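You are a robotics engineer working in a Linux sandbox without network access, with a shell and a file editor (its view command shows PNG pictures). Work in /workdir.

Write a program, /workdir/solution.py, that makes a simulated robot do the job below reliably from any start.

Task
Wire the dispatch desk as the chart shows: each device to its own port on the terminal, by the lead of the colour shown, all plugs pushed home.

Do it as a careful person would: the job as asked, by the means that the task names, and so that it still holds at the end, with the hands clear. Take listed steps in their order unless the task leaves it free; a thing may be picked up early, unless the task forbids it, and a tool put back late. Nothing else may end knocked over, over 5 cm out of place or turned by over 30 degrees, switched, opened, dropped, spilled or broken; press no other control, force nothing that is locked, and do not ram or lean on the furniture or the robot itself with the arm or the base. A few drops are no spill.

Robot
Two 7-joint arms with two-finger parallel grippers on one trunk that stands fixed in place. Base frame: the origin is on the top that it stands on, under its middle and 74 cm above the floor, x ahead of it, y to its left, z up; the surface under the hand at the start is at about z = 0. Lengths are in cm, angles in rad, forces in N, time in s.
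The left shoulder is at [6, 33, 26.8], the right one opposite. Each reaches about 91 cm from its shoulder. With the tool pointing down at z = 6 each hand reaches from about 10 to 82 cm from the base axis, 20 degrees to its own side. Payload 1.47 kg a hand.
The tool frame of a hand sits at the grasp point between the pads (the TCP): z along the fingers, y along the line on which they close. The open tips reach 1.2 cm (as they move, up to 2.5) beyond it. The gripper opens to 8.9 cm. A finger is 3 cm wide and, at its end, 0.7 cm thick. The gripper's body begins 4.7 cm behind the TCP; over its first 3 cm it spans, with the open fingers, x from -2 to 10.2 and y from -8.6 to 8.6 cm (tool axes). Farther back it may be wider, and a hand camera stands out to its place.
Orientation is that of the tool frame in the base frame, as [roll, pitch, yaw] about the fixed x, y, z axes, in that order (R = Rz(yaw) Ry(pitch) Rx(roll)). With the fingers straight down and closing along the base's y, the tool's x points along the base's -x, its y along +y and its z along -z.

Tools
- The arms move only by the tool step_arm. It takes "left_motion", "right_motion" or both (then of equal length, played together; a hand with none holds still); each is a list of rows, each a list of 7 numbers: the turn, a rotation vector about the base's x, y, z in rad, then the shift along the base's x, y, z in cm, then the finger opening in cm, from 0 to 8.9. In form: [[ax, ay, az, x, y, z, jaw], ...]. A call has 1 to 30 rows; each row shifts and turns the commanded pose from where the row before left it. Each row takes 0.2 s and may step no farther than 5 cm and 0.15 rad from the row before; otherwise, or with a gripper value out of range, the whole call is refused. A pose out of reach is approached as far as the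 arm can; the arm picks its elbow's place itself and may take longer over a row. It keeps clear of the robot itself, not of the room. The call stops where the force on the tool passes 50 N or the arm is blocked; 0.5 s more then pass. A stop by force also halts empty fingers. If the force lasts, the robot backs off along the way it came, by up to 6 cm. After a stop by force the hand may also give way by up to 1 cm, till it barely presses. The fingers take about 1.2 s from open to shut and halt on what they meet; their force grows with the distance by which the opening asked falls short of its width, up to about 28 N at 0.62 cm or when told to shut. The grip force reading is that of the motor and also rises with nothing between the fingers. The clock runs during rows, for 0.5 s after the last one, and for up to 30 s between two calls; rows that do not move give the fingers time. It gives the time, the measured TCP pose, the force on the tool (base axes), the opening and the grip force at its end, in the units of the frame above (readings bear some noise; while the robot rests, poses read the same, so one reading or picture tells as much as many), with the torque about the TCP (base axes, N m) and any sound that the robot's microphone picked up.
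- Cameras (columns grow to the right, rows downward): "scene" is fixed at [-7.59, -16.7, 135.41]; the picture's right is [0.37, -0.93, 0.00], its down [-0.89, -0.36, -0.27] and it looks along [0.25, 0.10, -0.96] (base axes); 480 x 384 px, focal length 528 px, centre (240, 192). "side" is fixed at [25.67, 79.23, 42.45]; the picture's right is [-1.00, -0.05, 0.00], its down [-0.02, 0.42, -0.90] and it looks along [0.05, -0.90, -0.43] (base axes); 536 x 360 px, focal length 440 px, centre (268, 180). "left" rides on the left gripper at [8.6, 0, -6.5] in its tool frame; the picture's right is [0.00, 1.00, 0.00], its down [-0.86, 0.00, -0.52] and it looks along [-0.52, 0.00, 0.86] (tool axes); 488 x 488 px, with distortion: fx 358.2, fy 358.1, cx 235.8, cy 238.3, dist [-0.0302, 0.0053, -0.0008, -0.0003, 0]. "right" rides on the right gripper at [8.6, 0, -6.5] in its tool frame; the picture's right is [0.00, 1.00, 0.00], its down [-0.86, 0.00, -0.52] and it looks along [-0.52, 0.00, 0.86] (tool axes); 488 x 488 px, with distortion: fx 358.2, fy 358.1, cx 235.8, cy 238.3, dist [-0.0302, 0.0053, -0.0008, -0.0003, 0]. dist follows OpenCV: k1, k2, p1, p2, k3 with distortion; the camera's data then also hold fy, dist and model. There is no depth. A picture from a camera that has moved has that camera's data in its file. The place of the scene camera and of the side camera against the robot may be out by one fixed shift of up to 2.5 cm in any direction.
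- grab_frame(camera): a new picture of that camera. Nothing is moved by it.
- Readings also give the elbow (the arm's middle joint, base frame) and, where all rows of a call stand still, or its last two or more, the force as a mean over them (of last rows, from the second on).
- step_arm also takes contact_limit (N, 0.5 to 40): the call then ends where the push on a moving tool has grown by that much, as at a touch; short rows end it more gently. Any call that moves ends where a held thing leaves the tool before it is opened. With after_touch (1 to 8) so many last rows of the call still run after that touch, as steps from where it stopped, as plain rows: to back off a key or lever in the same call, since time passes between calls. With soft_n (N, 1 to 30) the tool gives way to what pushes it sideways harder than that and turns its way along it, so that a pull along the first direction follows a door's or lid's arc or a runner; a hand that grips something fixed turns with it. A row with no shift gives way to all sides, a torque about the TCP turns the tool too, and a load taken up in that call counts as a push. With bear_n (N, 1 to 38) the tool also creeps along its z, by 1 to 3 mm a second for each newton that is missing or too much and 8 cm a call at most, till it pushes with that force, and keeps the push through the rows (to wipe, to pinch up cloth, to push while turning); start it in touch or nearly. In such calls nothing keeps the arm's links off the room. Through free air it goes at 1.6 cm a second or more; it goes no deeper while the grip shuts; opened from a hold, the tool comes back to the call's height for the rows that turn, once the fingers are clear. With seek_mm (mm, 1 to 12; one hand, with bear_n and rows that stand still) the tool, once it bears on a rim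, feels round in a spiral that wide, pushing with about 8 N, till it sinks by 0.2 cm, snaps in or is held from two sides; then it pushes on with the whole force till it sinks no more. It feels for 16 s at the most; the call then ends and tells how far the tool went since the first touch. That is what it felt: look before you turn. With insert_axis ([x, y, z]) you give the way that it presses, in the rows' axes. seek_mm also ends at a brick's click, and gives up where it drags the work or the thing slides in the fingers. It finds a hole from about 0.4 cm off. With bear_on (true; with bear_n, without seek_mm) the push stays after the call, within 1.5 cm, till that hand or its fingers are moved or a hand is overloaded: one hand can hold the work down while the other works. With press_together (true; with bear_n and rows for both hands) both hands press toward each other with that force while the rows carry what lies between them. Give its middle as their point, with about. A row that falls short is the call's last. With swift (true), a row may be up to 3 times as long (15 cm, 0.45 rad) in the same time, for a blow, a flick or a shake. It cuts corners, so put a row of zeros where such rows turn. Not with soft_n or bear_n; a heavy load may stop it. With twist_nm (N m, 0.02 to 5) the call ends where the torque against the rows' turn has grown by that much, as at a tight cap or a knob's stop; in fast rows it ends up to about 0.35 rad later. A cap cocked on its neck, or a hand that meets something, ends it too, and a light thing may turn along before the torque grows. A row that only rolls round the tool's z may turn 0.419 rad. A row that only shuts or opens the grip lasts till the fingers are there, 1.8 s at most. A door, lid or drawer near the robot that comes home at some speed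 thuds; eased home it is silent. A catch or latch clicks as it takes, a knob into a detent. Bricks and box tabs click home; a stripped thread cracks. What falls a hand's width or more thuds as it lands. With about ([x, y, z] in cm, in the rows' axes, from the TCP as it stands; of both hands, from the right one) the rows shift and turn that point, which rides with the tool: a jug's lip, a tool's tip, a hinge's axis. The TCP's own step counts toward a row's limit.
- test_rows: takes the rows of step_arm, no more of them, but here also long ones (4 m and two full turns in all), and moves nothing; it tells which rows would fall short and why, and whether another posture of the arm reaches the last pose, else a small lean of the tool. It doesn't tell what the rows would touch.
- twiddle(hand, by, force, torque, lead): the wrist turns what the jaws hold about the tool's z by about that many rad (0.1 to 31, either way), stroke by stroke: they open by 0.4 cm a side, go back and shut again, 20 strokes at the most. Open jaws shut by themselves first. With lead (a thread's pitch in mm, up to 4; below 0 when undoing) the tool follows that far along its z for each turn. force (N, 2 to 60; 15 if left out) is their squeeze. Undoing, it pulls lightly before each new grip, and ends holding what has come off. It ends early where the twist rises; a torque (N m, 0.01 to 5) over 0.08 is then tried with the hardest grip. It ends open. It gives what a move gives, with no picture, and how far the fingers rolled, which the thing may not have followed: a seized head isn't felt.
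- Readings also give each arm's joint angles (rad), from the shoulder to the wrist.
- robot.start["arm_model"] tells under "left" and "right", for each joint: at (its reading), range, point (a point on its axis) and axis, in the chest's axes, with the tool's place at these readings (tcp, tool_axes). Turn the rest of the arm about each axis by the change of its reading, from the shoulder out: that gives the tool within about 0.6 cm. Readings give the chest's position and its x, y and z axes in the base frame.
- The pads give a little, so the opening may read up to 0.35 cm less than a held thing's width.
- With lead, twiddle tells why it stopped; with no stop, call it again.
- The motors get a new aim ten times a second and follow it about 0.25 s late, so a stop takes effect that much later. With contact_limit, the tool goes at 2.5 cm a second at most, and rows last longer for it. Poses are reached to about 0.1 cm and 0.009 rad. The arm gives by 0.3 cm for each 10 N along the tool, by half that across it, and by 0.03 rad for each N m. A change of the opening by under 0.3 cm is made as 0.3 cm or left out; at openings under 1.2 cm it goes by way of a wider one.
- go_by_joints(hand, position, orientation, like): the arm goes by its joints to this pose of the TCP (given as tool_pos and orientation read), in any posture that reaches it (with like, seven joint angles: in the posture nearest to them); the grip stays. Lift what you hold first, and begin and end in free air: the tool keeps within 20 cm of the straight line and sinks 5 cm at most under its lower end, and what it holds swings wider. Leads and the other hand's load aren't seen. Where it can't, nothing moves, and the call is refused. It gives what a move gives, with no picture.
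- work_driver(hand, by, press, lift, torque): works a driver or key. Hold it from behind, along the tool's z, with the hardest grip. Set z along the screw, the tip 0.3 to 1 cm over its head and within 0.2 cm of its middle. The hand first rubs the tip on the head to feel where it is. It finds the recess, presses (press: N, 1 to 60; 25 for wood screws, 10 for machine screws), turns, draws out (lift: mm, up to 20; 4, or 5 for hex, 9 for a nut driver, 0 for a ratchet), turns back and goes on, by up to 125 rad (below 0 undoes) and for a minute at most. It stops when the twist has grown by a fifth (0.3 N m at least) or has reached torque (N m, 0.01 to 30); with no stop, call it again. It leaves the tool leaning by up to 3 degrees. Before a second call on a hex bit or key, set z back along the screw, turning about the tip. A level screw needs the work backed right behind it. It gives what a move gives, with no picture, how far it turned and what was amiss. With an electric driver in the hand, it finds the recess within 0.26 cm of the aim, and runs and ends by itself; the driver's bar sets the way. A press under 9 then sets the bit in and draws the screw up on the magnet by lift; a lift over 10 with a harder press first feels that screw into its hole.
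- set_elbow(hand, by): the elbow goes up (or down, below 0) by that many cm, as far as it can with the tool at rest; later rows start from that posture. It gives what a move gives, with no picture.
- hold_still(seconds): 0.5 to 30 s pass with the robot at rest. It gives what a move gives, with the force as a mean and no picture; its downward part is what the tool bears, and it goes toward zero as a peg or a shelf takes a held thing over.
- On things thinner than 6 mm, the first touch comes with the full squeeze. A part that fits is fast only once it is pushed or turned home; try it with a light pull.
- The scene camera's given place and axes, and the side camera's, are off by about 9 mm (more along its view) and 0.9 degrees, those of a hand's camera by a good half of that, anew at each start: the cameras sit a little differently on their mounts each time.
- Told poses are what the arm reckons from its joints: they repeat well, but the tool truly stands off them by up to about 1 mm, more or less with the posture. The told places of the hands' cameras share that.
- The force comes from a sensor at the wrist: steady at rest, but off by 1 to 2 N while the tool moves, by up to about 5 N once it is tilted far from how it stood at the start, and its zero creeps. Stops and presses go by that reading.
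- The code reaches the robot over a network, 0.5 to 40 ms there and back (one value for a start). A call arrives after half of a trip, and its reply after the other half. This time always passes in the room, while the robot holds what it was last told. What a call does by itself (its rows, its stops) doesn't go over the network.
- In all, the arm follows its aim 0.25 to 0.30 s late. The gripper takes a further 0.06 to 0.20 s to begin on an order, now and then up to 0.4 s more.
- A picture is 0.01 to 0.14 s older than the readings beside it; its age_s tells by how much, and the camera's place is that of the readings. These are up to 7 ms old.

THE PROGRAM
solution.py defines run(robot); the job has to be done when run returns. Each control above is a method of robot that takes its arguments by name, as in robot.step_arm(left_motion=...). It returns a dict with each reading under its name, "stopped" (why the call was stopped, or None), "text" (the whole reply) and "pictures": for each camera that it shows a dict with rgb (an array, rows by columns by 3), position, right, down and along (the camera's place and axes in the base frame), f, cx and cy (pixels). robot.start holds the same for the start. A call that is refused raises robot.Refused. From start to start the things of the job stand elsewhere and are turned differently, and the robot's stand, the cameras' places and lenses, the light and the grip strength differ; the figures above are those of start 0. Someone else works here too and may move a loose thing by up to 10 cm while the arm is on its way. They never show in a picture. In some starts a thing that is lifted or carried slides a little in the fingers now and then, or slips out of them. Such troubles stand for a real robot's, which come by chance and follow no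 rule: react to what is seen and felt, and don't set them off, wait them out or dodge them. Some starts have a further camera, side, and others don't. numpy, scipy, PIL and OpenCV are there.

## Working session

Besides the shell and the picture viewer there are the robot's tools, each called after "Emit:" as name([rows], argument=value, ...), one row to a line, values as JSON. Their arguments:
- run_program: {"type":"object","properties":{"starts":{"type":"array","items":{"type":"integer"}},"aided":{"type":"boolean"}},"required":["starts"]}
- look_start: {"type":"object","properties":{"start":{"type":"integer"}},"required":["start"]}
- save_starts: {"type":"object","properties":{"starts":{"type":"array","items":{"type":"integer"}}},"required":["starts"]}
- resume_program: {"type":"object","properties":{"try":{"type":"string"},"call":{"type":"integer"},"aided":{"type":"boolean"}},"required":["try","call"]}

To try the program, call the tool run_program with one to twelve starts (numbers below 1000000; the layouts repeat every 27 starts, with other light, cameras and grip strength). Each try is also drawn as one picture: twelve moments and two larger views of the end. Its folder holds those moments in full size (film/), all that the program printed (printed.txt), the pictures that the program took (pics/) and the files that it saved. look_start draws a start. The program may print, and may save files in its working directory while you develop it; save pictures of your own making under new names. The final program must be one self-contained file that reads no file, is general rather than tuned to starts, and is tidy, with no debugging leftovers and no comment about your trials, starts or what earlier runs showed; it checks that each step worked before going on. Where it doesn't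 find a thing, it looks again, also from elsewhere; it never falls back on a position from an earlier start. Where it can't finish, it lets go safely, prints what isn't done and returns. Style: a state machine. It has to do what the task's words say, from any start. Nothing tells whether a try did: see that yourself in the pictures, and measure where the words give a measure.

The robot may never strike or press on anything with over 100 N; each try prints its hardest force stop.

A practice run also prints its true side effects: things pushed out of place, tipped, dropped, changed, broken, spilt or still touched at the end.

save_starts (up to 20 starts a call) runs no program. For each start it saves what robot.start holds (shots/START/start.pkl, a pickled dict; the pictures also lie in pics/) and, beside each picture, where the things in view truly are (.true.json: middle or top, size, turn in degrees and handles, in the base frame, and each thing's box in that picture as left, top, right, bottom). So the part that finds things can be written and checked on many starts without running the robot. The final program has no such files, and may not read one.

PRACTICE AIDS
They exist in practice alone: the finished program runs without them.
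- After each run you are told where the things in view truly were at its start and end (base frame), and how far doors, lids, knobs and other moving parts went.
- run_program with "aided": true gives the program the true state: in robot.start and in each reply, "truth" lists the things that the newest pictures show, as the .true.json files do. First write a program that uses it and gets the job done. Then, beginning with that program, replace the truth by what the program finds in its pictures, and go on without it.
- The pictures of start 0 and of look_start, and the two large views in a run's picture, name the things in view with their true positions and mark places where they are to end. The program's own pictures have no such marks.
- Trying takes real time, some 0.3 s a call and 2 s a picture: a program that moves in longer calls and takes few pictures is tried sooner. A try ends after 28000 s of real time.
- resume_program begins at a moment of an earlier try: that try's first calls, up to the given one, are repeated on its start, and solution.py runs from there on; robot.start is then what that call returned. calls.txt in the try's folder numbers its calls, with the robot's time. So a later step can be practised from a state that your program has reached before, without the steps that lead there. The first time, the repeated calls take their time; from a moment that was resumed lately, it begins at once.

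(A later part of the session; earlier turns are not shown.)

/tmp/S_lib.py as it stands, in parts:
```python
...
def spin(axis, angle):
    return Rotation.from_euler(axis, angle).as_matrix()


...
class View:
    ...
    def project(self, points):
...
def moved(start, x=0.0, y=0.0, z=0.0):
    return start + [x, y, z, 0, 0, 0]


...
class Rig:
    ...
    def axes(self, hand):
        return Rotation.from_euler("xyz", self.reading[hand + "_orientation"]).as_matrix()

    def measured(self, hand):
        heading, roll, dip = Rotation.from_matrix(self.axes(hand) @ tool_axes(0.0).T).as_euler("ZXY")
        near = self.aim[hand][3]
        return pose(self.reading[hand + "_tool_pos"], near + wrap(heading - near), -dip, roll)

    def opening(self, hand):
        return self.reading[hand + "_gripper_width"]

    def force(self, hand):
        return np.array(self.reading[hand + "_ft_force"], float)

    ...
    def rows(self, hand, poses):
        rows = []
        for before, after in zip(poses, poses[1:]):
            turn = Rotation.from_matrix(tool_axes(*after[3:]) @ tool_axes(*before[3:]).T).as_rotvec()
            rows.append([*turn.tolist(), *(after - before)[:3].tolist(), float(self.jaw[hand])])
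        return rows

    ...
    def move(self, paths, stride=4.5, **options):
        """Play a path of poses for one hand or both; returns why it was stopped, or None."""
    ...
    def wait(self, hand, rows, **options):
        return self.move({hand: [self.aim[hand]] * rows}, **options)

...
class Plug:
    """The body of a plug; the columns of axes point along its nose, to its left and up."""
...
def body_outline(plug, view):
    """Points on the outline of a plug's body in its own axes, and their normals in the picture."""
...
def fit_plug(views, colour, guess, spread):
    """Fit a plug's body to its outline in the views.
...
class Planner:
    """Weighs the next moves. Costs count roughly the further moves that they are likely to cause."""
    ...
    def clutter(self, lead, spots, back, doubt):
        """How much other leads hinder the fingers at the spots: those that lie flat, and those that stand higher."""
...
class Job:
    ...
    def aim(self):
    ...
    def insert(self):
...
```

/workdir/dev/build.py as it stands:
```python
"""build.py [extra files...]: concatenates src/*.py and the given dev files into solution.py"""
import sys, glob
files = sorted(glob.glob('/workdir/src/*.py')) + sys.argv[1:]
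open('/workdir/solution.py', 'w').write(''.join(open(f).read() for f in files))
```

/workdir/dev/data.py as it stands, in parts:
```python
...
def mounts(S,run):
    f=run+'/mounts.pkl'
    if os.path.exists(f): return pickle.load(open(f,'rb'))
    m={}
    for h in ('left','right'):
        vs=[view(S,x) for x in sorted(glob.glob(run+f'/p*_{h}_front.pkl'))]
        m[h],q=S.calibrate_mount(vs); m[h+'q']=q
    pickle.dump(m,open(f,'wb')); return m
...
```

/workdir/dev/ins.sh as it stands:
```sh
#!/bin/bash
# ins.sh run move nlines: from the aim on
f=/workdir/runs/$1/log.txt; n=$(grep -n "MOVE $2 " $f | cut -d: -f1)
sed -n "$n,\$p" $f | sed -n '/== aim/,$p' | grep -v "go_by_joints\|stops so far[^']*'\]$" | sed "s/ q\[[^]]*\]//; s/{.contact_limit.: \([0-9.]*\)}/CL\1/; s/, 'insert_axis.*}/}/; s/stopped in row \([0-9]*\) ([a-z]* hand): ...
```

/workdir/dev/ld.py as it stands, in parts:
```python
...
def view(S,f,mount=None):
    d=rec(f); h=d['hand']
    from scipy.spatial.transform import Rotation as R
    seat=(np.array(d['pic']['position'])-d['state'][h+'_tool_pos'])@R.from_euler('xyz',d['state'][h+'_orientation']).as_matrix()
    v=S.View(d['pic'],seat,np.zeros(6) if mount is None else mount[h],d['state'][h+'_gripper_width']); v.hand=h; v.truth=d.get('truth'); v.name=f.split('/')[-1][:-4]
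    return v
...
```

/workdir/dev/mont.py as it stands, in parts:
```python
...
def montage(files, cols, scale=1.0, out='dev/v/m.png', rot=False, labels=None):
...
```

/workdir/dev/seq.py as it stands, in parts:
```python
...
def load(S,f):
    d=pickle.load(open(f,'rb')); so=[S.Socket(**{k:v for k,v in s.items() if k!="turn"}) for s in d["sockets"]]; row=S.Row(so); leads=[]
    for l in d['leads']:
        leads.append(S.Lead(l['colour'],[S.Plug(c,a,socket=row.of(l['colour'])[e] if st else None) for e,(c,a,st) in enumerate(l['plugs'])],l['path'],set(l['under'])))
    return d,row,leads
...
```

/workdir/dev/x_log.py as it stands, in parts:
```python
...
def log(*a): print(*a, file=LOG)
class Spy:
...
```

```bash
cd /workdir && cat > dev/t_grips.py <<'EOF'
"""grip outcomes against the clutter measure"""
import sys; sys.path.insert(0,'/workdir/dev')
from seq import *
import collections
S=lib(); rows=[]
for run in sorted(sum([glob.glob(f'/workdir/runs/{p}_start*') for p in sys.argv[1:]],[])):
    txt=open(run+'/log.txt').read(); parts=re.split(r'\n   MOVE ',txt)[1:]
    for part in parts:
        k=int(part.split()[0]); tag=part.split()[1]; st=re.findall(r'\n== (\w+)',part)
        try: d,row,leads=load(S,f'{run}/m{k:02d}.pkl')
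        except Exception as e: continue
        lead=next(l for l in leads if l.colour==d['colour']); P=S.Planner(row,leads,[])
        flat,high=(x[0] for x in P.clutter(lead,d['way'][:1],S.GRIP_BACK if tag[1]=='I' else 0.,0.))
        out='appr' if st[1:2]==['look'] else 'grip' if st[2:3]==['release'] else 'lost' if st[3:4]==['release'] else 'ok'
        rows.append((run[-11:],k,tag,flat,high,out))
for kind in 'Ipc':
    for name,f in (('clear',lambda r:r[3]<.2),('flat',lambda r:r[3]>=.2 and r[4]<.2),('mid',lambda r:.2<=r[4]<.8),('high',lambda r:r[4]>=.8)):
        print(kind,name,dict(collections.Counter(r[5] for r in rows if r[2][1]==kind and f(r))))
print([ (r[0],r[1],r[2],r[5]) for r in rows if r[5]!='ok' and r[4]<.2 and not (r[0].endswith('43') and r[1]>44)])
EOF
python3 dev/t_grips.py 021 022 025
```

```text
I clear {'ok': 237, 'grip': 1, 'appr': 15}
I flat {'ok': 26}
I mid {'ok': 6}
I high {'appr': 2, 'ok': 26, 'lost': 1, 'grip': 8}
p clear {'ok': 149, 'appr': 4}
p flat {'ok': 35, 'grip': 1}
p mid {}
p high {'grip': 16, 'ok': 4}
c clear {'ok': 108, 'grip': 5}
c flat {'ok': 1}
c mid {}
c high {'ok': 4, 'grip': 11, 'appr': 1}
[('021_start20', 18, 'gpR', 'appr'), ('021_start21', 8, 'wIR', 'grip'), ('021_start22', 23, 'rcL', 'grip'), ('021_start22', 26, 'rpL16', 'appr'), ('021_start22', 28, 'rcL', 'grip'), ('022_start31', 13, 'bcR', 'grip'), ('022_start31', 15, 'bcL', 'grip'), ('022_start47', 33, 'ypR16', 'appr'), ('022_start47', 34, 'ypR28', 'appr'), ('025_start43', 36, 'bcL', 'grip'), ('025_start72', 17, 'bpR22', 'grip')]
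```

```bash
cd /workdir && python3 dev/seq.py 025_start72 1 24 3 0.28
```

```text
(no output)
```

View /workdir/dev/v/m.png

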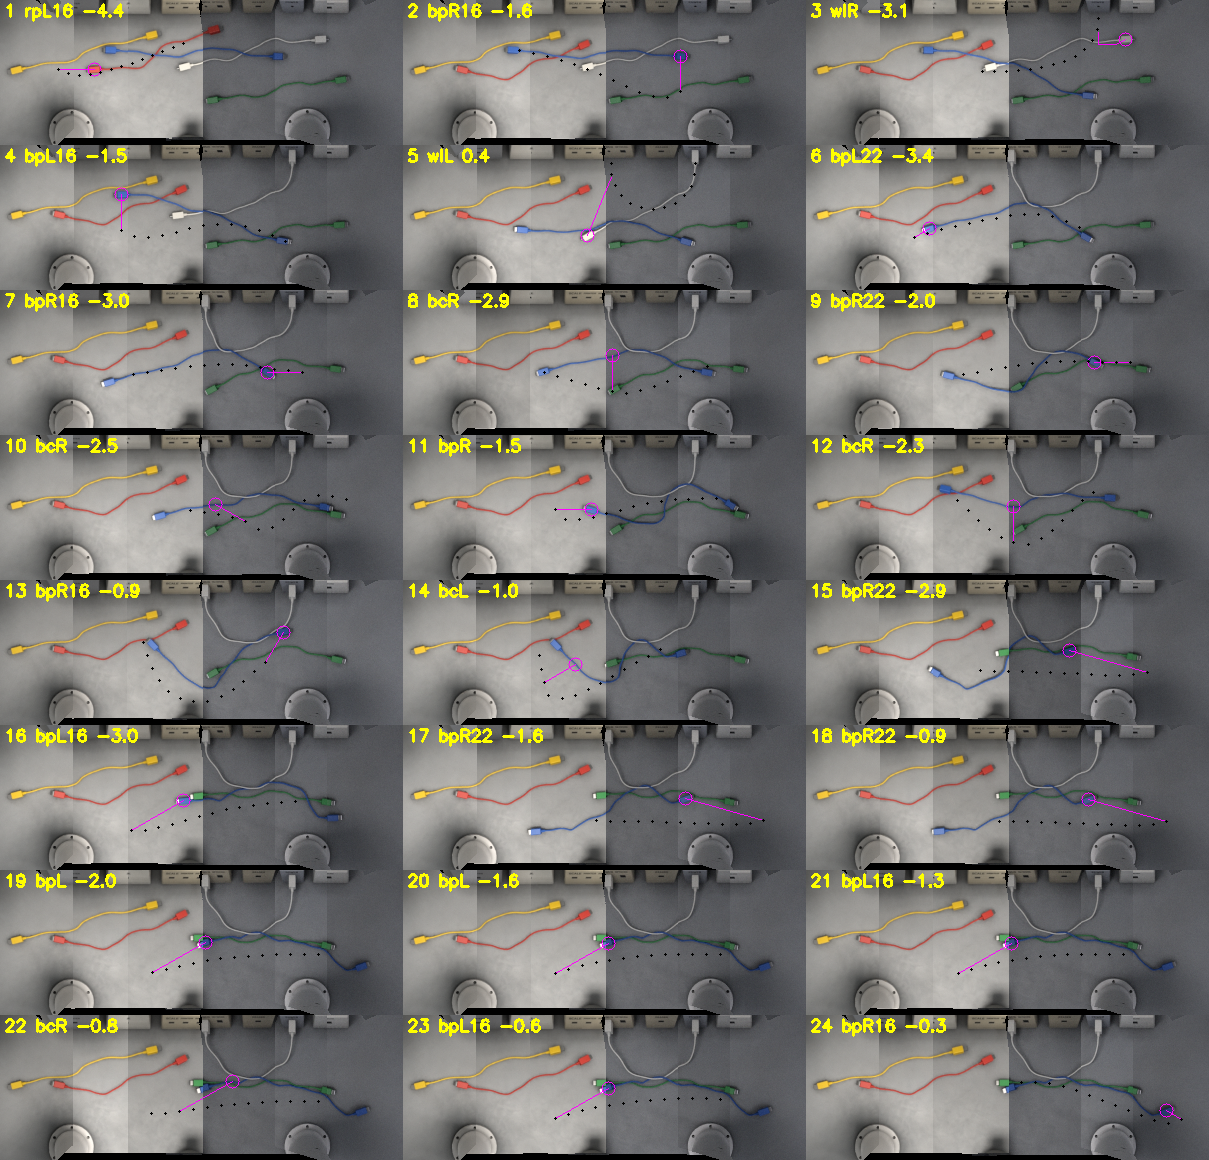

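```bash
cd /workdir && W=170 dev/ins.sh 025_start57 4 42 | grep -v "pic p"; echo; grep -A1 "seek_mm" runs/025_start57/log.txt | grep -v "^--" | sed 's/ q\[[^]]*\]//' | cut -c1-130
```

```text
== aim
#81 [146.2] r [32.31, -18.97, 5.56] h-0.4 l13.6 r0.1 F[-0.2, -0.4, 0.4] w1.73 CL6 
fit red q0.94 [ 33.59 -18.99   3.11] d [ 0.2   0.   -0.23] [-0.25 -4.14 -0.15]
== insert
#83 [148.2] r [35.16, -18.97, 5.85] h-0.3 l9.3 r-0.1 F[-0.2, -0.2, 0.2] w1.73 CL6 
#84 [161.2] r [36.5, -18.85, 6.25] h-2.1 l0.6 r-0.3 F[-2.1, -0.9, 0.1] w1.66 {'bear_n': 25, 'seek_mm': 5} STOP5 it sank and bears again, or is held from two sides
['the right tool went since the first touch: [0.68, 0.06, 0.41]', 'STOP5 it sank and bears again, or is held from two sides
#85 [164.8] r [36.72, -18.89, 6.12] h-1.3 l-1.0 r-0.5 F[0.1, -0.1, -1.7] w1.66 CL38.0 STOP16 the force on the tool passed its limit at 50 N (the readings are from after t
== release
#86 [165.7] r [36.72, -18.89, 6.12] h-1.3 l-1.0 r-0.5 F[-0.6, -0.5, 0.6] w2.4  
#87 [166.5] r [36.72, -18.89, 6.11] h-1.3 l-1.0 r-0.5 F[-0.4, -0.6, 0.4] w2.4  
#88 [168.3] r [36.69, -18.86, 13.21] h-1.3 l-1.0 r-0.5 F[-0.1, -0.3, 0.2] w2.4  
== check
#89 [169.4] r [36.68, -18.91, 25.0] h-1.4 l-0.9 r-0.4 F[-0.4, -0.3, 0.5] w2.4  
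#91 [171.7] r [34.87, -18.99, 15.98] h-0.2 l0.1 r0.0 F[0.1, -0.6, 0.5] w6.46  
fit red q1.00 [ 36.99 -18.97   3.33] d [-0.47  0.03  0.02] [-0.34  1.1  -0.87]
== press
#93 [173.2] r [35.73, -18.97, 10.33] h-0.1 l16.0 r-0.0 F[-0.2, -0.4, 0.6] w2.37  
#94 [177.3] r [35.8, -19.0, 3.37] h-0.1 l16.0 r0.1 F[-0.1, -0.2, 0.6] w2.37 CL4 
#95 [178.5] r [35.79, -18.99, 3.37] h-0.1 l16.0 r0.1 F[-0.1, -0.1, 0.5] w1.66  
#96 [179.5] r [35.79, -18.99, 3.37] h-0.1 l16.0 r0.1 F[-0.2, 0.1, 0.5] w1.66  
#97 [182.1] r [36.02, -19.0, 3.08] h0.7 l15.2 r-0.3 F[-31.2, 0.2, 8.1] w1.66 {'bear_n': 32} 
#98 [186.1] r [36.46, -19.02, 2.85] h1.1 l15.1 r-0.3 F[-1.5, -0.5, 3.1] w1.66 CL38.0 STOP18 the force on the tool passed its limit at 51 N (the readings are from after th
#99 [187.0] r [36.46, -19.02, 2.85] h1.1 l15.1 r-0.3 F[-0.2, -0.4, 0.5] w2.43  
#100 [187.8] r [36.46, -19.02, 2.85] h1.1 l15.1 r-0.3 F[-0.2, -0.3, 0.6] w2.43  
#101 [189.6] r [36.41, -19.04, 9.86] h1.1 l15.1 r-0.3 F[-0.2, -0.5, 0.4] w2.43  
== check
#102 [190.9] r [36.4, -19.08, 25.0] h1.1 l15.1 r-0.3 F[-0.2, 0.1, 0.2] w2.43  
#104 [193.1] r [34.94, -18.98, 15.96] h0.0 l-0.2 r-0.1 F[-0.3, -0.5, 0.6] w6.43  
fit red q1.00 [ 36.98 -19.07   3.27] d [-0.48 -0.07 -0.04] [-0.22  0.95  1.19]
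== press
#106 [194.6] r [33.38, -19.04, 10.35] h-0.1 l15.9 r0.2 F[0.0, -0.3, 0.6] w2.43  
#107 [198.8] r [33.38, -18.99, 3.33] h-0.1 l15.8 r0.2 F[-0.2, -0.4, 0.7] w2.43 CL4 
#108 [200.2] r [33.41, -18.99, 3.34] h-0.1 l15.8 r0.2 F[0.2, -0.1, 0.7] w0.7  
#109 [201.1] r [33.4, -18.99, 3.34] h-0.1 l15.8 r0.2 F[0.5, -0.2, 0.7] w0.7  
#110 [203.7] r [33.49, -19.04, 2.78] h0.8 l14.6 r-0.4 F[-32.5, 0.2, 12.5] w0.7 {'bear_n': 32} 
#111 [205.4] r [33.49, -19.04, 2.83] h0.7 l14.3 r-0.3 F[-1.7, -0.5, 3.5] w0.7 CL38.0 STOP6 the force on the tool passed its limit at 51 N (the readings are from after the
#112 [206.6] r [33.54, -19.03, 2.8] h0.7 l14.4 r-0.4 F[-1.2, -1.0, 5.2] w2.37  
#113 [207.3] r [33.54, -19.03, 2.8] h0.7 l14.4 r-0.4 F[-1.2, -0.8, 5.3] w2.37  

   #84 [161.2] r [36.5, -18.85, 6.25] h-2.1 l0.6 r-0.3 F[-2.1, -0.9, 0.1] w1.66 {'bear_n': 25, 'seek_mm': 5, 'insert_axis': [1, 0,
        ['the right tool went since the first touch: [0.68, 0.06, 0.41]', 'stopped in row 5 (right hand): it sank and bears again,
   #185 [335.0] l [36.09, -1.93, 6.21] h-2.4 l8.0 r-0.3 F[-0.6, 0.3, -0.3] w1.66 {'bear_n': 25, 'seek_mm': 5, 'insert_axis': [1, 0
        ['the left tool went since the first touch: [0.99, 0.2, 0.5]', 'stops so far: 4, the hardest at 51 N', 'stopped in row 5 (
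   #246 [455.3] r [36.2, -28.88, 6.21] h-0.9 l3.6 r-0.6 F[-1.4, -0.2, 0.2] w1.73 {'bear_n': 25, 'seek_mm': 5, 'insert_axis': [1, 0
        ['the right tool went since the first touch: [0.73, 0.07, 0.51]', 'stops so far: 4, the hardest at 51 N', 'stopped in row 
   #304 [564.6] l [36.43, -5.63, 6.06] h-0.5 l5.9 r-0.1 F[-1.4, 0.1, -0.5] w1.73 {'bear_n': 25, 'seek_mm': 5, 'insert_axis': [1, 0
        ['the left tool went since the first touch: [0.62, 0.04, 0.41]', 'stops so far: 4, the hardest at 51 N', 'stopped in row 5
   #354 [657.8] r [36.61, -39.46, 5.55] h-0.1 l7.5 r0.7 F[-1.7, -0.4, 1.5] w1.73 {'bear_n': 25, 'seek_mm': 5, 'insert_axis': [1, 0
        ['the right tool went since the first touch: [1.0, 0.01, 0.11]', 'heard: snap', 'stops so far: 4, the hardest at 51 N', 's
   #386 [722.6] l [36.38, 31.44, 5.5] h0.2 l10.7 r0.4 F[-0.9, -0.2, 0.4] w1.66 {'bear_n': 25, 'seek_mm': 5, 'insert_axis': [1, 0, 
        ['the left tool went since the first touch: [0.73, 0.0, 0.07]', 'heard: snap', 'stops so far: 4, the hardest at 51 N', 'st
   #416 [774.4] r [36.41, 1.6, 5.59] h0.8 l8.4 r-0.3 F[-1.4, -0.7, 0.4] w1.73 {'bear_n': 25, 'seek_mm': 5, 'insert_axis': [1, 0, 0
        ['the right tool went since the first touch: [0.83, -0.06, 0.19]', 'heard: snap', 'stops so far: 4, the hardest at 51 N', 
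   #446 [828.0] l [36.34, 16.97, 5.53] h-0.1 l9.5 r0.1 F[-1.0, -0.2, -0.2] w1.73 {'bear_n': 25, 'seek_mm': 5, 'insert_axis': [1, 0
        ['the left tool went since the first touch: [0.78, -0.01, 0.18]', 'heard: snap', 'stops so far: 4, the hardest at 51 N', '
   #476 [878.4] r [36.36, 5.28, 5.59] h0.4 l8.3 r-0.9 F[-0.7, -0.5, 0.2] w1.73 {'bear_n': 25, 'seek_mm': 5, 'insert_axis': [1, 0, 
        ['the right tool went since the first touch: [0.73, 0.08, 0.1]', 'heard: snap', 'stops so far: 4, the hardest at 51 N', 's
   #505 [924.1] l [36.4, -9.3, 5.85] h-0.2 l9.7 r0.3 F[-0.9, -0.3, -0.2] w1.73 {'bear_n': 25, 'seek_mm': 5, 'insert_axis': [1, 0, 
        ['the left tool went since the first touch: [0.97, -0.03, 0.13]', 'heard: snap', 'stops so far: 4, the hardest at 51 N', '
```

```bash
cd /workdir && cat dev/x_exp.py; sed -n 80,100p runs/025_start57/calls.txt | cut -c1-150; for r in runs/02[125]_*; do echo -n "$r: "; python3 - $r <<'EOF'
import re,sys
t=open(sys.argv[1]+'/log.txt').read(); out=[]
for part in re.split(r'\n   MOVE ',t)[1:]:
    tag=part.split()[1]
    m=re.search(r'== insert(.*?)== (release|aim|put_down)',part,re.S)
    if not m: continue
    s=m.group(1); a=s.split('contact_limit\': 38')
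    out.append(tag[0]+('s' if 'heard: snap' in a[0] else 'P' if 'heard: snap' in s else 'X' if len(a)>1 else '-'))
print(' '.join(sorted(out)))
EOF
done
```

```text
VARIANT = 'press_axis'
def run(robot):
    spy = Spy(robot); job = Job(spy); rig = job.rig; hand = 'left'; rig.jaw[hand] = 0.0
    def say(t): print(t, rig.measured(hand)[:3].round(2), np.degrees(rig.measured(hand)[3:]).round(1), rig.force(hand), rig.opening(hand), 'SNAP' if 'snap' in rig.heard else ''); return 'snap' in rig.heard
    say('start')
    if VARIANT == 'press_axis':
        rig.wait(hand, 5, bear_n=25, seek_mm=5, insert_axis=[1, 0, 0]); say('seek')
        job.push_hard(hand); say('push')
        job.let_go(hand)
        goal = pose([36.2, -15.55, 3.5], 0.0, np.radians(12))
        rig.move({hand: [moved(goal, z=HOVER)] * 2})
        job.take(hand, goal, 0.3); say('taken')
        for f in (15, 20, 25, 30, 34, 38):
            rig.wait(hand, 8, bear_n=f, insert_axis=[1, 0, 0])
            if say(f'bear {f}'): break
        rig.look(hand)
80 144.2 s step_arm
81 146.2 s step_arm
82 146.2 s grab_frame
83 148.2 s step_arm
84 161.2 s step_arm
85 164.8 s step_arm
86 165.7 s step_arm
87 166.5 s step_arm
88 168.3 s step_arm
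89 169.4 s step_arm
90 170.6 s go_by_joints
91 171.7 s step_arm
92 171.8 s grab_frame
93 173.2 s step_arm
94 177.3 s step_arm
95 178.5 s step_arm
96 179.5 s step_arm
97 182.1 s step_arm
98 186.1 s step_arm
99 187.0 s step_arm
100 187.8 s step_arm
runs/021_start18: b- w- w- w- wP wP y- y-
runs/021_start19: bP bs gP gs rP rs wP ws yP ys
runs/021_start20: bP bP rP rs wP ws ys ys
runs/021_start21: bP bs gP gs rP rs ws ws yP ys
runs/021_start22: b- bP gX gs ws ws
runs/021_start23: bP bP gP gs wP ws y-
runs/021_start24: bP bs gP gP rP rs ws ws yP ys
runs/021_start25: bs bs gP gs rs rs w- ws ys ys
runs/022_start26: bP bs gP gs rX rs ws ws yP
runs/022_start28: bs bs gP gs rP rs wP wX ws ys ys
runs/022_start29: bs bs gP gs rs rs ws ws yP ys
runs/022_start31: bP bs gP gs rP rs ws ws ys ys
runs/022_start32: bP bs gP gs rP rs wP ws yP ys
runs/022_start33: bP bs gP gP rP rP wP ws yP ys
runs/022_start45: bX rP rP wP ws ys
runs/022_start47: bP bs gP gs rP rs wX ws ys
runs/022_start49: bP bs gP gs rP rs wP ws yP ys
runs/022_start50: bP bs gP gs rP rP ws ws ys ys
runs/025_start34: bP bP gP gs rP rX wP ws ys ys
runs/025_start35: bP bs gP gs r- rs ws ws yP ys
runs/025_start37: bs bs gP gP rP rs ws ws yP ys
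runs/025_start39: bP bP gP gs rP rs ws ws yP ys
runs/025_start40: bP bs gP gs rP rs ws ws yP ys
runs/025_start43: bP bs gP gs rs rs ws ws yP ys
runs/025_start44: bP bs gs gs rP rs wP wP ys ys
runs/025_start53: bP bP gs gs rP rs ws ws yP yP
runs/025_start57: bs bs gs gs rP rX wP wX ys ys
runs/025_start60: bs bs gP gs rs rs ws ws ys ys
runs/025_start72: bP bs gs gs rs rs wX ws yP ys
runs/025_start74: bP bs gs gs rP rs wX ws yP ys
```

```bash
cd /workdir && cat > dev/x_exp.py <<'EOF'

def run(robot):
    spy = Spy(robot); job = Job(spy); rig = job.rig; hand = 'right'; rig.jaw[hand] = 0.0
    def say(t): print(t, rig.measured(hand)[:3].round(2), np.degrees(rig.measured(hand)[3:]).round(1), rig.force(hand), rig.reading[hand + '_ft_torque'], rig.opening(hand), 'SNAP' if 'snap' in rig.heard else '', rig.reading['stopped'] or ''); return 'snap' in rig.heard
    say('start'); zero = rig.force(hand)
    for k in range(22):
        f = rig.force(hand) - zero
        step = np.clip((46 + f[0]) * 0.012, 0.02, 0.12)
        stopped = rig.move({hand: [moved(rig.aim[hand], step, 0.012 * f[1], 0.024 * f[2])]})
        if say(f'{k} {rig.aim[hand][:3].round(2)}') or stopped: break
EOF
python3 dev/build.py dev/x_log.py dev/x_exp.py
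```

```text
(no output)
```

Emit:
resume_program(try="025_start57", call=96)

```text
start 57: the program ran to its end; ended at 189 s after 14 calls; force stops 1, the hardest at 50 N; side effects: desk red lead b is still touched; picture: runs/026_start57/film.png
truly, at the start (base frame, cm): blue lead middle [32.5, 3.3, 0.3]; blue plug middle [35.9, 26.5, 0.8], turned -8.0 degrees; blue plug middle [29.1, -19.9, 0.8], turned 172.0 degrees; green lead middle [15.1, -14.8, 0.3]; green plug middle [15.3, 3.0, 0.8], turned -1.0 degrees; green plug middle [14.8, -32.7, 0.8], turned 179.0 degrees; red lead middle [26.0, 27.8, 0.3]; red plug middle [26.9, 45.7, 0.8], turned -3.0 degrees; red plug middle [25.1, 9.9, 0.8], turned 177.0 degrees; white lead middle [20.3, -22.7, 0.3]; white plug middle [25.9, -4.0, 0.8], turned -18.0 degrees; white plug middle [14.0, -41.1, 0.8], turned 155.0 degrees; yellow lead middle [22.1, 28.5, 0.3]; yellow plug middle [23.0, 48.2, 0.8], turned -2.0 degrees; yellow plug middle [21.3, 8.9, 0.8], turned 178.0 degrees; wiring chart middle [62.8, -1.8, 13.3], turned -87.0 degrees
truly, at the end (base frame, cm): blue lead middle [23.5, -0.4, 0.6]; blue plug middle [33.4, 20.6, 0.9], turned 154.0 degrees; blue plug middle [11.7, -20.8, 0.9], turned -57.0 degrees; green lead middle [14.7, -15.1, 0.3]; green plug middle [15.3, 2.9, 0.8], turned -2.0 degrees; green plug middle [14.6, -33.1, 0.8], turned -176.0 degrees; red lead middle [23.7, -12.9, 1.1]; red plug middle [23.4, 1.1, 0.8], turned -23.0 degrees; red plug middle [37.4, -19.0, 3.4], turned -89.0 degrees; white lead middle [16.6, -22.0, 0.3]; white plug middle [17.1, -2.4, 0.8], turned -4.0 degrees; white plug middle [13.9, -41.1, 0.8], turned 163.0 degrees; yellow lead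 middle [22.1, 28.5, 0.3]; yellow plug middle [23.0, 48.2, 0.8], turned -2.0 degrees; yellow plug middle [21.3, 8.9, 0.8], turned 178.0 degrees; wiring chart middle [62.8, -1.8, 13.3], turned -87.0 degrees
start [ 35.78 -18.99   3.38] [-0.1 16.   0.1] [-0.2  0.1  0.5] [0.03, -0.03, 0.03] 1.66  
0 [ 35.9  -18.99   3.38] [ 35.78 -18.99   3.38] [-0.  16.   0.1] [-2.7  0.5  1.2] [0.03, -0.05, 0.04] 1.66  
1 [ 36.02 -18.99   3.4 ] [ 35.78 -18.99   3.38] [-0.1 16.   0. ] [-5.2 -0.8  2.3] [0.03, -0.09, 0.0] 1.66  
2 [ 36.14 -19.     3.44] [ 35.78 -18.99   3.38] [-0. 16.  0.] [-7.2 -0.6  3.2] [0.03, -0.12, 0.0] 1.66  
3 [ 36.26 -19.     3.5 ] [ 35.78 -19.     3.39] [ 0.2 15.8 -0.1] [-10.2   0.8   2.7] [0.0, -0.12, 0.04] 1.66  
4 [ 36.38 -19.     3.56] [ 35.78 -19.     3.4 ] [ 0.2 15.6 -0.1] [-11.6  -0.5   1.8] [0.01, -0.09, 0.0] 1.66  
5 [ 36.5  -19.     3.59] [ 35.79 -19.     3.4 ] [ 0.2 15.6 -0.2] [-13.6  -0.1   2.5] [0.0, -0.12, 0.02] 1.66  
6 [ 36.62 -19.01   3.64] [ 35.79 -19.01   3.4 ] [ 0.4 15.6 -0.2] [-15.6   0.4   3.3] [0.01, -0.13, 0.04] 1.66  
7 [ 36.74 -19.     3.7 ] [ 35.79 -19.01   3.41] [ 0.4 15.4 -0.2] [-16.8   1.1   2. ] [0.04, -0.1, 0.08] 1.66  
8 [ 36.86 -18.99   3.74] [ 35.79 -19.01   3.41] [ 0.4 15.4 -0.3] [-19.1  -0.1   3.2] [0.03, -0.13, 0.02] 1.66  
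9 [ 36.98 -18.99   3.8 ] [ 35.79 -19.02   3.42] [ 0.5 15.2 -0.3] [-22.4   1.4   2.7] [0.02, -0.11, 0.07] 1.66  
10 [ 37.1  -18.98   3.86] [ 36.06 -19.     3.42] [ 0.3 15.2 -0.3] [-18.7  -0.4   1.1] [0.08, -0.02, 0.04] 1.66  
11 [ 37.22 -18.98   3.87] [ 36.22 -19.01   3.41] [ 0.3 15.2 -0.3] [-17.2  -0.1   0.6] [0.07, 0.0, 0.01] 1.66 SNAP
```

```bash
cd /workdir; grep -h "bear_n': 32" runs/025_*/log.txt | sed 's/ q\[[^]]*\]//' | cut -c1-110; cat > dev/x_exp.py <<'EOF'

def run(robot):
    spy = Spy(robot); job = Job(spy); rig = job.rig; hand = 'right'; rig.jaw[hand] = 0.0
    def say(t): print(t, rig.measured(hand)[:3].round(2), np.degrees(rig.measured(hand)[3:]).round(1), rig.force(hand), rig.reading[hand + '_ft_torque'], rig.opening(hand), 'SNAP' if 'snap' in rig.heard else '', (rig.reading['stopped'] or '')[:60]); return 'snap' in rig.heard
    say('start'); zero = rig.force(hand)
    rig.wait(hand, 5, bear_n=10, seek_mm=5, insert_axis=[1, 0, 0]); say('seek')
    for k in range(22):
        f = rig.force(hand) - zero
        step = np.clip((46 + f[0]) * 0.012, 0.02, 0.2)
        stopped = rig.move({hand: [moved(rig.aim[hand], step, 0.012 * f[1], 0.024 * f[2])]})
        if say(f'{k} {rig.aim[hand][:3].round(2)}') or stopped: break
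EOF
python3 dev/build.py dev/x_log.py dev/x_exp.py
```

```text
   #335 [643.1] r [36.25, -12.03, 3.03] h0.7 l15.0 r-0.5 F[-29.6, -0.3, 5.1] w1.68 {'bear_n': 32, 'insert_axis
   #348 [664.0] r [33.98, -12.27, 2.79] h1.0 l14.5 r-0.8 F[-30.9, -0.2, 1.1] w0.8 {'bear_n': 32, 'insert_axis'
   #361 [684.0] r [36.31, -11.97, 4.36] h0.4 l15.1 r-0.4 F[-32.3, -2.2, 17.1] w1.72 {'bear_n': 32, 'insert_axi
   #97 [182.1] r [36.02, -19.0, 3.08] h0.7 l15.2 r-0.3 F[-31.2, 0.2, 8.1] w1.66 {'bear_n': 32, 'insert_axis': 
   #110 [203.7] r [33.49, -19.04, 2.78] h0.8 l14.6 r-0.4 F[-32.5, 0.2, 12.5] w0.7 {'bear_n': 32, 'insert_axis'
   #123 [223.9] r [36.07, -18.99, 3.98] h0.5 l14.7 r-0.4 F[-30.3, 0.4, 10.5] w1.66 {'bear_n': 32, 'insert_axis
   #318 [590.5] r [36.39, -5.59, 3.19] h0.7 l15.5 r-0.6 F[-32.0, -3.6, 8.7] w1.66 {'bear_n': 32, 'insert_axis'
   #174 [294.4] r [36.53, -5.54, 3.44] h0.4 l15.6 r-0.6 F[-32.2, 0.7, 8.8] w1.68 {'bear_n': 32, 'insert_axis':
   #472 [845.2] r [36.33, -15.64, 3.21] h0.7 l15.2 r-0.4 F[-33.1, 2.8, 12.3] w1.66 {'bear_n': 32, 'insert_axis
```

Emit:
resume_program(try="025_start57", call=83)

```text
start 57: the program ran to its end; ended at 175 s after 25 calls; force stops 0; side effects: desk red lead b is still touched; picture: runs/027_start57/film.png
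truly, at the start (base frame, cm): blue lead middle [32.5, 3.3, 0.3]; blue plug middle [35.9, 26.5, 0.8], turned -8.0 degrees; blue plug middle [29.1, -19.9, 0.8], turned 172.0 degrees; green lead middle [15.1, -14.8, 0.3]; green plug middle [15.3, 3.0, 0.8], turned -1.0 degrees; green plug middle [14.8, -32.7, 0.8], turned 179.0 degrees; red lead middle [26.0, 27.8, 0.3]; red plug middle [26.9, 45.7, 0.8], turned -3.0 degrees; red plug middle [25.1, 9.9, 0.8], turned 177.0 degrees; white lead middle [20.3, -22.7, 0.3]; white plug middle [25.9, -4.0, 0.8], turned -18.0 degrees; white plug middle [14.0, -41.1, 0.8], turned 155.0 degrees; yellow lead middle [22.1, 28.5, 0.3]; yellow plug middle [23.0, 48.2, 0.8], turned -2.0 degrees; yellow plug middle [21.3, 8.9, 0.8], turned 178.0 degrees; wiring chart middle [62.8, -1.8, 13.3], turned -87.0 degrees
truly, at the end (base frame, cm): blue lead middle [23.5, -0.4, 0.6]; blue plug middle [33.4, 20.6, 0.9], turned 154.0 degrees; blue plug middle [11.7, -20.8, 0.9], turned -59.0 degrees; green lead middle [14.7, -15.1, 0.3]; green plug middle [15.3, 2.9, 0.8], turned -2.0 degrees; green plug middle [14.6, -33.1, 0.8], turned -176.0 degrees; red lead middle [23.6, -12.9, 1.5]; red plug middle [23.4, 1.1, 0.8], turned -23.0 degrees; red plug middle [37.2, -19.0, 3.6], turned -89.0 degrees; white lead middle [16.6, -22.0, 0.3]; white plug middle [17.1, -2.5, 0.8], turned -3.0 degrees; white plug middle [13.9, -41.1, 0.8], turned 163.0 degrees; yellow lead middle [22.1, 28.5, 0.3]; yellow plug middle [23.0, 48.2, 0.8], turned -2.0 degrees; yellow plug middle [21.3, 8.9, 0.8], turned 178.0 degrees; wiring chart middle [62.8, -1.8, 13.3], turned -87.0 degrees
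95] [0.8 6.8 1. ] [-1.1  0.4  0.7] [0.01, -0.03, 0.03] 1.66  stopped in row 5 (right hand): it sank and bears again, or i
0 [ 36.27 -19.07   5.96] [ 36.08 -19.07   5.96] [0.8 6.6 1. ] [-5.9 -1.3  3.9] [0.01, 0.0, -0.02] 1.66  
1 [ 36.47 -19.09   6.05] [ 36.1  -19.08   5.98] [0.9 6.3 0.9] [-8.7  0.2  2.7] [0.01, 0.09, 0.02] 1.66  
2 [ 36.67 -19.08   6.11] [ 36.11 -19.09   5.99] [1.1 6.1 0.9] [-13.2   1.2   4.7] [0.06, 0.14, 0.07] 1.66  
3 [ 36.87 -19.06   6.22] [ 36.12 -19.09   6.  ] [1.1 5.8 0.8] [-14.3   0.8   3.3] [0.04, 0.23, 0.05] 1.66  
4 [ 37.07 -19.05   6.29] [ 36.16 -19.08   6.03] [1.3 5.5 0.8] [-17.2   2.7   2.2] [0.07, 0.34, 0.12] 1.66  
5 [ 37.27 -19.02   6.34] [ 36.2  -19.07   6.04] [1.3 5.3 0.7] [-21.8   1.7   4.8] [0.09, 0.38, 0.1] 1.66  
6 [ 37.47 -18.99   6.45] [ 36.3  -19.07   6.05] [1.3 5.1 0.5] [-24.2   1.4   4.2] [0.04, 0.41, 0.1] 1.66  
7 [ 37.67 -18.98   6.55] [ 36.32 -19.07   6.07] [1.5 4.8 0.5] [-26.5   2.4   3.5] [0.06, 0.48, 0.1] 1.66  
8 [ 37.87 -18.94   6.63] [ 36.33 -19.07   6.08] [1.4 4.5 0.4] [-27.4   1.6   2.5] [0.01, 0.55, 0.13] 1.66  
9 [ 38.07 -18.92   6.68] [ 36.35 -19.06   6.1 ] [1.4 4.2 0.3] [-32.3   0.4   5.3] [-0.01, 0.63, 0.11] 1.66  
10 [ 38.24 -18.92   6.8 ] [ 36.35 -19.08   6.08] [1.6 3.9 0.2] [-35.3   1.7   3.9] [0.0, 0.73, 0.11] 1.66  
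11 [ 38.37 -18.89   6.89] [ 36.37 -19.07   6.09] [1.5 3.7 0.2] [-36.5   0.4   2.9] [0.09, 0.81, 0.08] 1.66  
12 [ 38.48 -18.89   6.96] [ 36.38 -19.08   6.1 ] [1.6 3.5 0.2] [-36.4   1.7   1.6] [0.12, 0.84, 0.08] 1.66  
13 [ 38.6  -18.86   6.99] [ 36.38 -19.08   6.1 ] [1.6 3.5 0.2] [-37.3   2.8   2.2] [0.07, 0.85, 0.1] 1.66  
14 [ 38.71 -18.83   7.04] [ 36.39 -19.08   6.11] [1.6 3.4 0.2] [-38.6   1.3   5.1] [0.12, 0.82, 0.08] 1.66  
15 [ 38.8  -18.81   7.16] [ 36.4  -19.08   6.11] [1.7 3.2 0.2] [-36.1   3.7   0.4] [0.13, 0.86, 0.1] 1.66  
16 [ 38.92 -18.76   7.16] [ 36.41 -19.1    6.12] [1.6 3.2 0.2] [-36.5   1.5   1.8] [0.13, 0.84, 0.11] 1.66  
17 [ 39.04 -18.74   7.2 ] [ 36.44 -19.09   6.12] [1.6 3.  0.1] [-38.8   0.5   5.3] [0.14, 0.79, 0.08] 1.66  
18 [ 39.13 -18.73   7.32] [ 36.84 -19.03   6.13] [1.3 3.3 0.1] [-33.1   0.9  -4.5] [0.09, 0.74, 0.05] 1.66  
19 [ 39.28 -18.72   7.21] [ 36.84 -19.03   6.13] [1.4 3.4 0.1] [-37.8   1.5   1.8] [0.04, 0.65, -0.01] 1.66  
20 [ 39.38 -18.7    7.25] [ 36.85 -19.04   6.13] [1.4 3.3 0.1] [-38.7   2.2   3.5] [0.11, 0.64, -0.01] 1.66  
21 [ 39.47 -18.67   7.33] [ 36.86 -19.03   6.13] [1.4 3.3 0.1] [-37.6   0.7   2.2] [0.13, 0.61, 0.0] 1.66
```

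```bash
cd /workdir && cat > dev/t_tilt.py <<'EOF'
import sys; sys.path.insert(0,'/workdir/dev')
from seq import *
S=lib(); np.set_printoptions(precision=2,suppress=True,linewidth=200)
cases=[('025_start43',k) for k in (45,46,47,48)]+[('021_start20',18),('021_start22',26),('022_start47',33),('022_start47',34)]
ims=[];labs=[]
for run,k in cases:
    run='/workdir/runs/'+run; d,row,leads=load(S,f'{run}/m{k:02d}.pkl'); m=pickle.load(open(run+'/mounts.pkl','rb'))
    v=view(S,glob.glob(f"{run}/p{d['pic']:03d}_*")[0],m); lead=next(l for l in leads if l.colour==d['colour'])
    plug=min(lead.plugs,key=lambda p:np.linalg.norm(p.centre[:2]-d['way'][0,:2])); print(run[-11:],k,d['tag'],plug.centre,'pitch %.0f'%np.degrees(-np.arcsin(plug.axes[2,0])))
    im=v.rgb[...,::-1].copy(); best=None
    for pitch in (0,0.3,0.6,-0.3):
        g=S.Plug(np.r_[plug.centre[:2],0.8+1.5*abs(np.sin(pitch))],S.spin('z',plug.heading)@S.spin('y',pitch))
        f=S.fit_plug([v],d['colour'],g,(0.35,0.35,0.1,0.02,0.06,0.08) if pitch==0 else (0.5,0.35,0.15,0.1,0.15,0.15))
        print('   ',pitch,'q%.2f'%f.quality,f.centre,np.degrees(S.Rotation.from_matrix(f.axes).as_euler('ZYX')))
        if best is None or f.quality>best.quality: best=f
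    pts,_=S.body_outline(best,v)
    for u in v.project(best.centre+pts@best.axes.T): cv2.circle(im,tuple(np.round(u).astype(int)),1,(255,0,255),-1)
    c=v.project(best.centre).astype(int); ims.append(np.ascontiguousarray(im[max(c[1]-70,0):c[1]+70,max(c[0]-70,0):c[0]+70][::-1,::-1])); labs.append(f'{run[-2:]}:{k}')
montage(ims,4,2.0,'/workdir/dev/v/m.png',labels=labs)
EOF
python3 dev/t_tilt.py
```

```text
025_start43 45 gIL [33.76  7.33  0.88] pitch 8
    0 q0.29 [33.71  6.9   0.79] [14.44 -0.32 -0.41]
    0.3 q0.33 [33.9   7.21  1.41] [ 3.53 15.45 -1.08]
    0.6 q0.67 [33.12  6.9   2.44] [  9.41  36.1  -10.46]
    -0.3 q0.45 [33.29  6.94  1.27] [ 22.66 -24.24  10.02]
025_start43 46 gIR [33.85  7.35  0.86] pitch 7
    0 q0.33 [34.26  7.28  0.82] [ 0.82  6.29 -1.01]
    0.3 q0.34 [33.78  7.16  1.44] [ 1.89 17.5  -7.13]
    0.6 q0.48 [33.73  7.11  1.78] [ 2.04 31.38 -2.74]
    -0.3 q0.41 [33.61  7.27  1.12] [ 3.19 -6.93 23.78]
025_start43 47 gIL [33.84  7.36  0.84] pitch 6
    0 q0.31 [33.82  6.94  0.74] [14.64 -0.65 -0.53]
    0.3 q0.29 [33.78  7.19  1.52] [ 3.74 22.89 -2.98]
    0.6 q0.71 [32.63  6.82  2.82] [11.06 37.61 -2.74]
    -0.3 q0.52 [33.26  6.98  1.32] [ 17.93 -23.6   14.99]
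025_start43 48 gIR [33.82  7.34  0.81] pitch 8
    0 q0.26 [34.3   7.34  0.81] [ 4.01  6.69 -0.35]
    0.3 q0.40 [33.94  7.02  1.24] [14.23 12.3   0.47]
    0.6 q0.57 [32.41  6.86  2.95] [ 9.36 36.17  0.71]
    -0.3 q0.64 [33.73  7.16  1.26] [12.07  9.38 30.65]
021_start20 18 gpR [ 22.53 -72.93   0.73] pitch 1
    0 q0.26 [ 22.23 -73.3    0.76] [-77.31  -1.89   0.93]
    0.3 q0.29 [ 22.88 -73.81   1.01] [-107.61   14.7    -7.22]
    0.6 q0.19 [ 22.21 -73.03   1.5 ] [-73.97  32.3   10.1 ]
    -0.3 q0.16 [ 22.18 -73.1    1.24] [-75.97 -16.33  -0.95]
021_start22 26 rpL16 [17.79 55.    0.74] pitch 1
    0 q0.45 [17.83 55.79  0.77] [-91.99  -0.76  -0.44]
    0.3 q0.34 [17.9  54.88  1.2 ] [-95.94  10.84  -3.85]
    0.6 q0.59 [18.14 54.81  1.36] [-96.12  37.41  -7.01]
    -0.3 q0.83 [18.02 55.38  1.06] [-83.37 -29.94 -12.64]
022_start47 33 ypR16 [ 16.99 -41.14   0.87] pitch 4
    0 q0.47 [ 16.89 -41.2    0.86] [45.66  5.07 -0.91]
    0.3 q0.52 [ 17.06 -41.3    1.36] [ 46.46  13.65 -12.96]
    0.6 q0.71 [ 17.23 -41.12   1.31] [ 43.35  -2.12 -13.52]
    -0.3 q0.60 [ 16.88 -41.45   1.28] [ 40.47 -20.35 -12.11]
022_start47 34 ypR28 [ 17.07 -41.16   0.71] pitch 3
    0 q0.45 [ 17.2  -41.21   0.92] [44.8   4.23 -2.04]
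    0.3 q0.50 [ 17.16 -41.32   1.38] [ 47.07  10.25 -11.06]
    0.6 q0.48 [ 17.33 -41.28   1.65] [50.18 20.24 -6.52]
    -0.3 q0.72 [ 17.16 -41.23   1.17] [ 41.1   -8.61 -16.25]
```

View /workdir/dev/v/m.png

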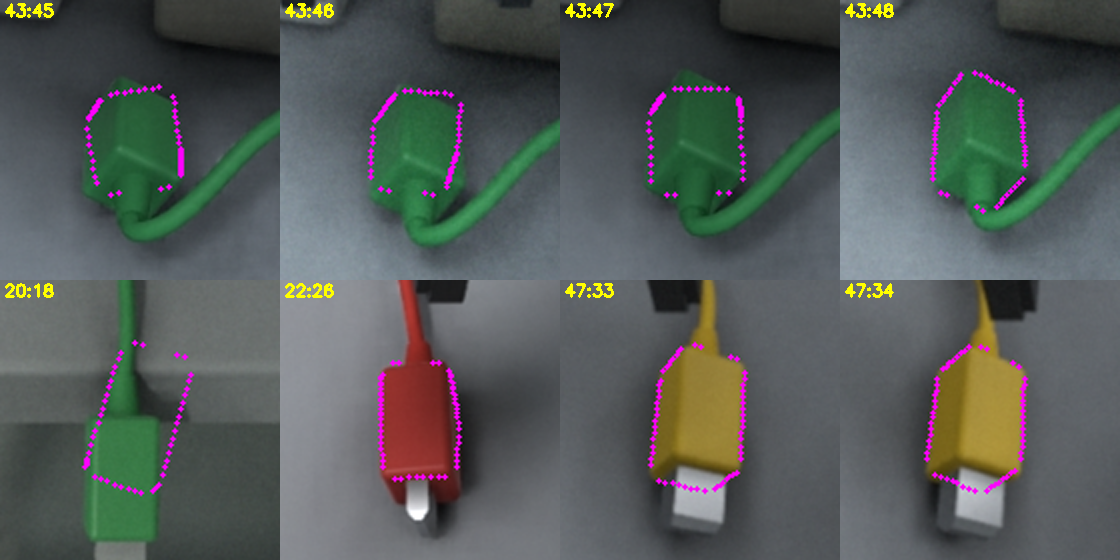

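```bash
cd /workdir && python3 - <<'EOF'
s=open('dev/t_tilt.py').read()
s=s.replace("for pitch in (0,0.3,0.6,-0.3):","for pitch in (0,0.6,-0.6):").replace("0.8+1.5*abs(np.sin(pitch))]","plug.centre[2]+0.4*abs(np.sin(pitch))]").replace("S.spin('y',pitch)","S.spin('x',pitch)").replace("(0.5,0.35,0.15,0.1,0.15,0.15)","(0.35,0.35,0.1,0.15,0.1,0.12)")
open('dev/t_tilt.py','w').write(s)
EOF
python3 dev/t_tilt.py; cat dev/ed.py
```

```text
025_start43 45 gIL [33.76  7.33  0.88] pitch 8
    0 q0.31 [33.65  6.9   0.89] [14.56 -1.07 -0.32]
    0.6 q0.95 [33.82  7.18  1.29] [13.47 11.66 33.98]
    -0.6 q0.81 [33.81  7.18  1.32] [ 13.84  11.67 -52.73]
025_start43 46 gIR [33.85  7.35  0.86] pitch 7
    0 q0.31 [34.22  7.27  0.87] [ 0.96  6.64 -1.06]
    0.6 q0.95 [33.75  7.16  1.25] [13.53 11.34 33.69]
    -0.6 q0.86 [33.73  7.16  1.3 ] [ 13.82  12.   -53.17]
025_start43 47 gIL [33.84  7.36  0.84] pitch 6
    0 q0.29 [33.8   6.95  0.81] [14.17 -1.3   0.01]
    0.6 q0.95 [33.84  7.21  1.27] [13.45 11.16 34.42]
    -0.6 q0.78 [33.84  7.21  1.29] [ 13.64  11.56 -52.03]
025_start43 48 gIR [33.82  7.34  0.81] pitch 8
    0 q0.33 [34.3   7.45  0.8 ] [9.09 6.74 0.04]
    0.6 q0.95 [33.77  7.16  1.25] [13.37 11.21 34.07]
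    -0.6 q0.88 [33.74  7.15  1.3 ] [ 13.78  11.92 -53.01]
021_start20 18 gpR [ 22.53 -72.93   0.73] pitch 1
    0 q0.34 [ 22.47 -73.17   0.67] [-87.74  -0.43   0.1 ]
    0.6 q0.14 [ 22.31 -72.94   0.8 ] [-90.    -5.22  26.1 ]
    -0.6 q0.31 [ 22.88 -73.64   0.77] [-106.52    4.1    -6.71]
021_start22 26 rpL16 [17.79 55.    0.74] pitch 1
    0 q0.45 [17.82 55.81  0.73] [-92.14  -0.51  -0.21]
    0.6 q0.83 [18.06 55.04  0.94] [-89.85  -2.34  -3.23]
    -0.6 q0.64 [17.91 55.71  0.85] [-89.3   -8.2   -9.47]
022_start47 33 ypR16 [ 16.99 -41.14   0.87] pitch 4
    0 q0.43 [ 16.91 -41.19   0.9 ] [45.39  4.31 -0.77]
    0.6 q0.57 [ 16.89 -41.33   0.99] [43.96 -0.32 37.65]
    -0.6 q0.50 [ 16.8  -41.45   1.14] [ 44.23   1.37 -51.95]
022_start47 34 ypR28 [ 17.07 -41.16   0.71] pitch 3
    0 q0.40 [ 16.92 -41.19   0.8 ] [46.74  5.29 -1.23]
    0.6 q0.69 [ 17.16 -41.14   1.03] [45.53  6.19 56.08]
    -0.6 q0.69 [ 16.98 -41.31   1.  ] [ 40.89  -8.66 -24.15]
def sub(path, *pairs):
    path='/workdir/'+path; s=open(path).read()
    for a,b in pairs:
        if isinstance(a,tuple):
            i=s.index(a[0]); j=s.index(a[1],i) if a[1] else len(s); s=s[:i]+b+s[j:]
        else:
            assert a in s,(path,a); s=s.replace(a,b)
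    open(path,'w').write(s)
```

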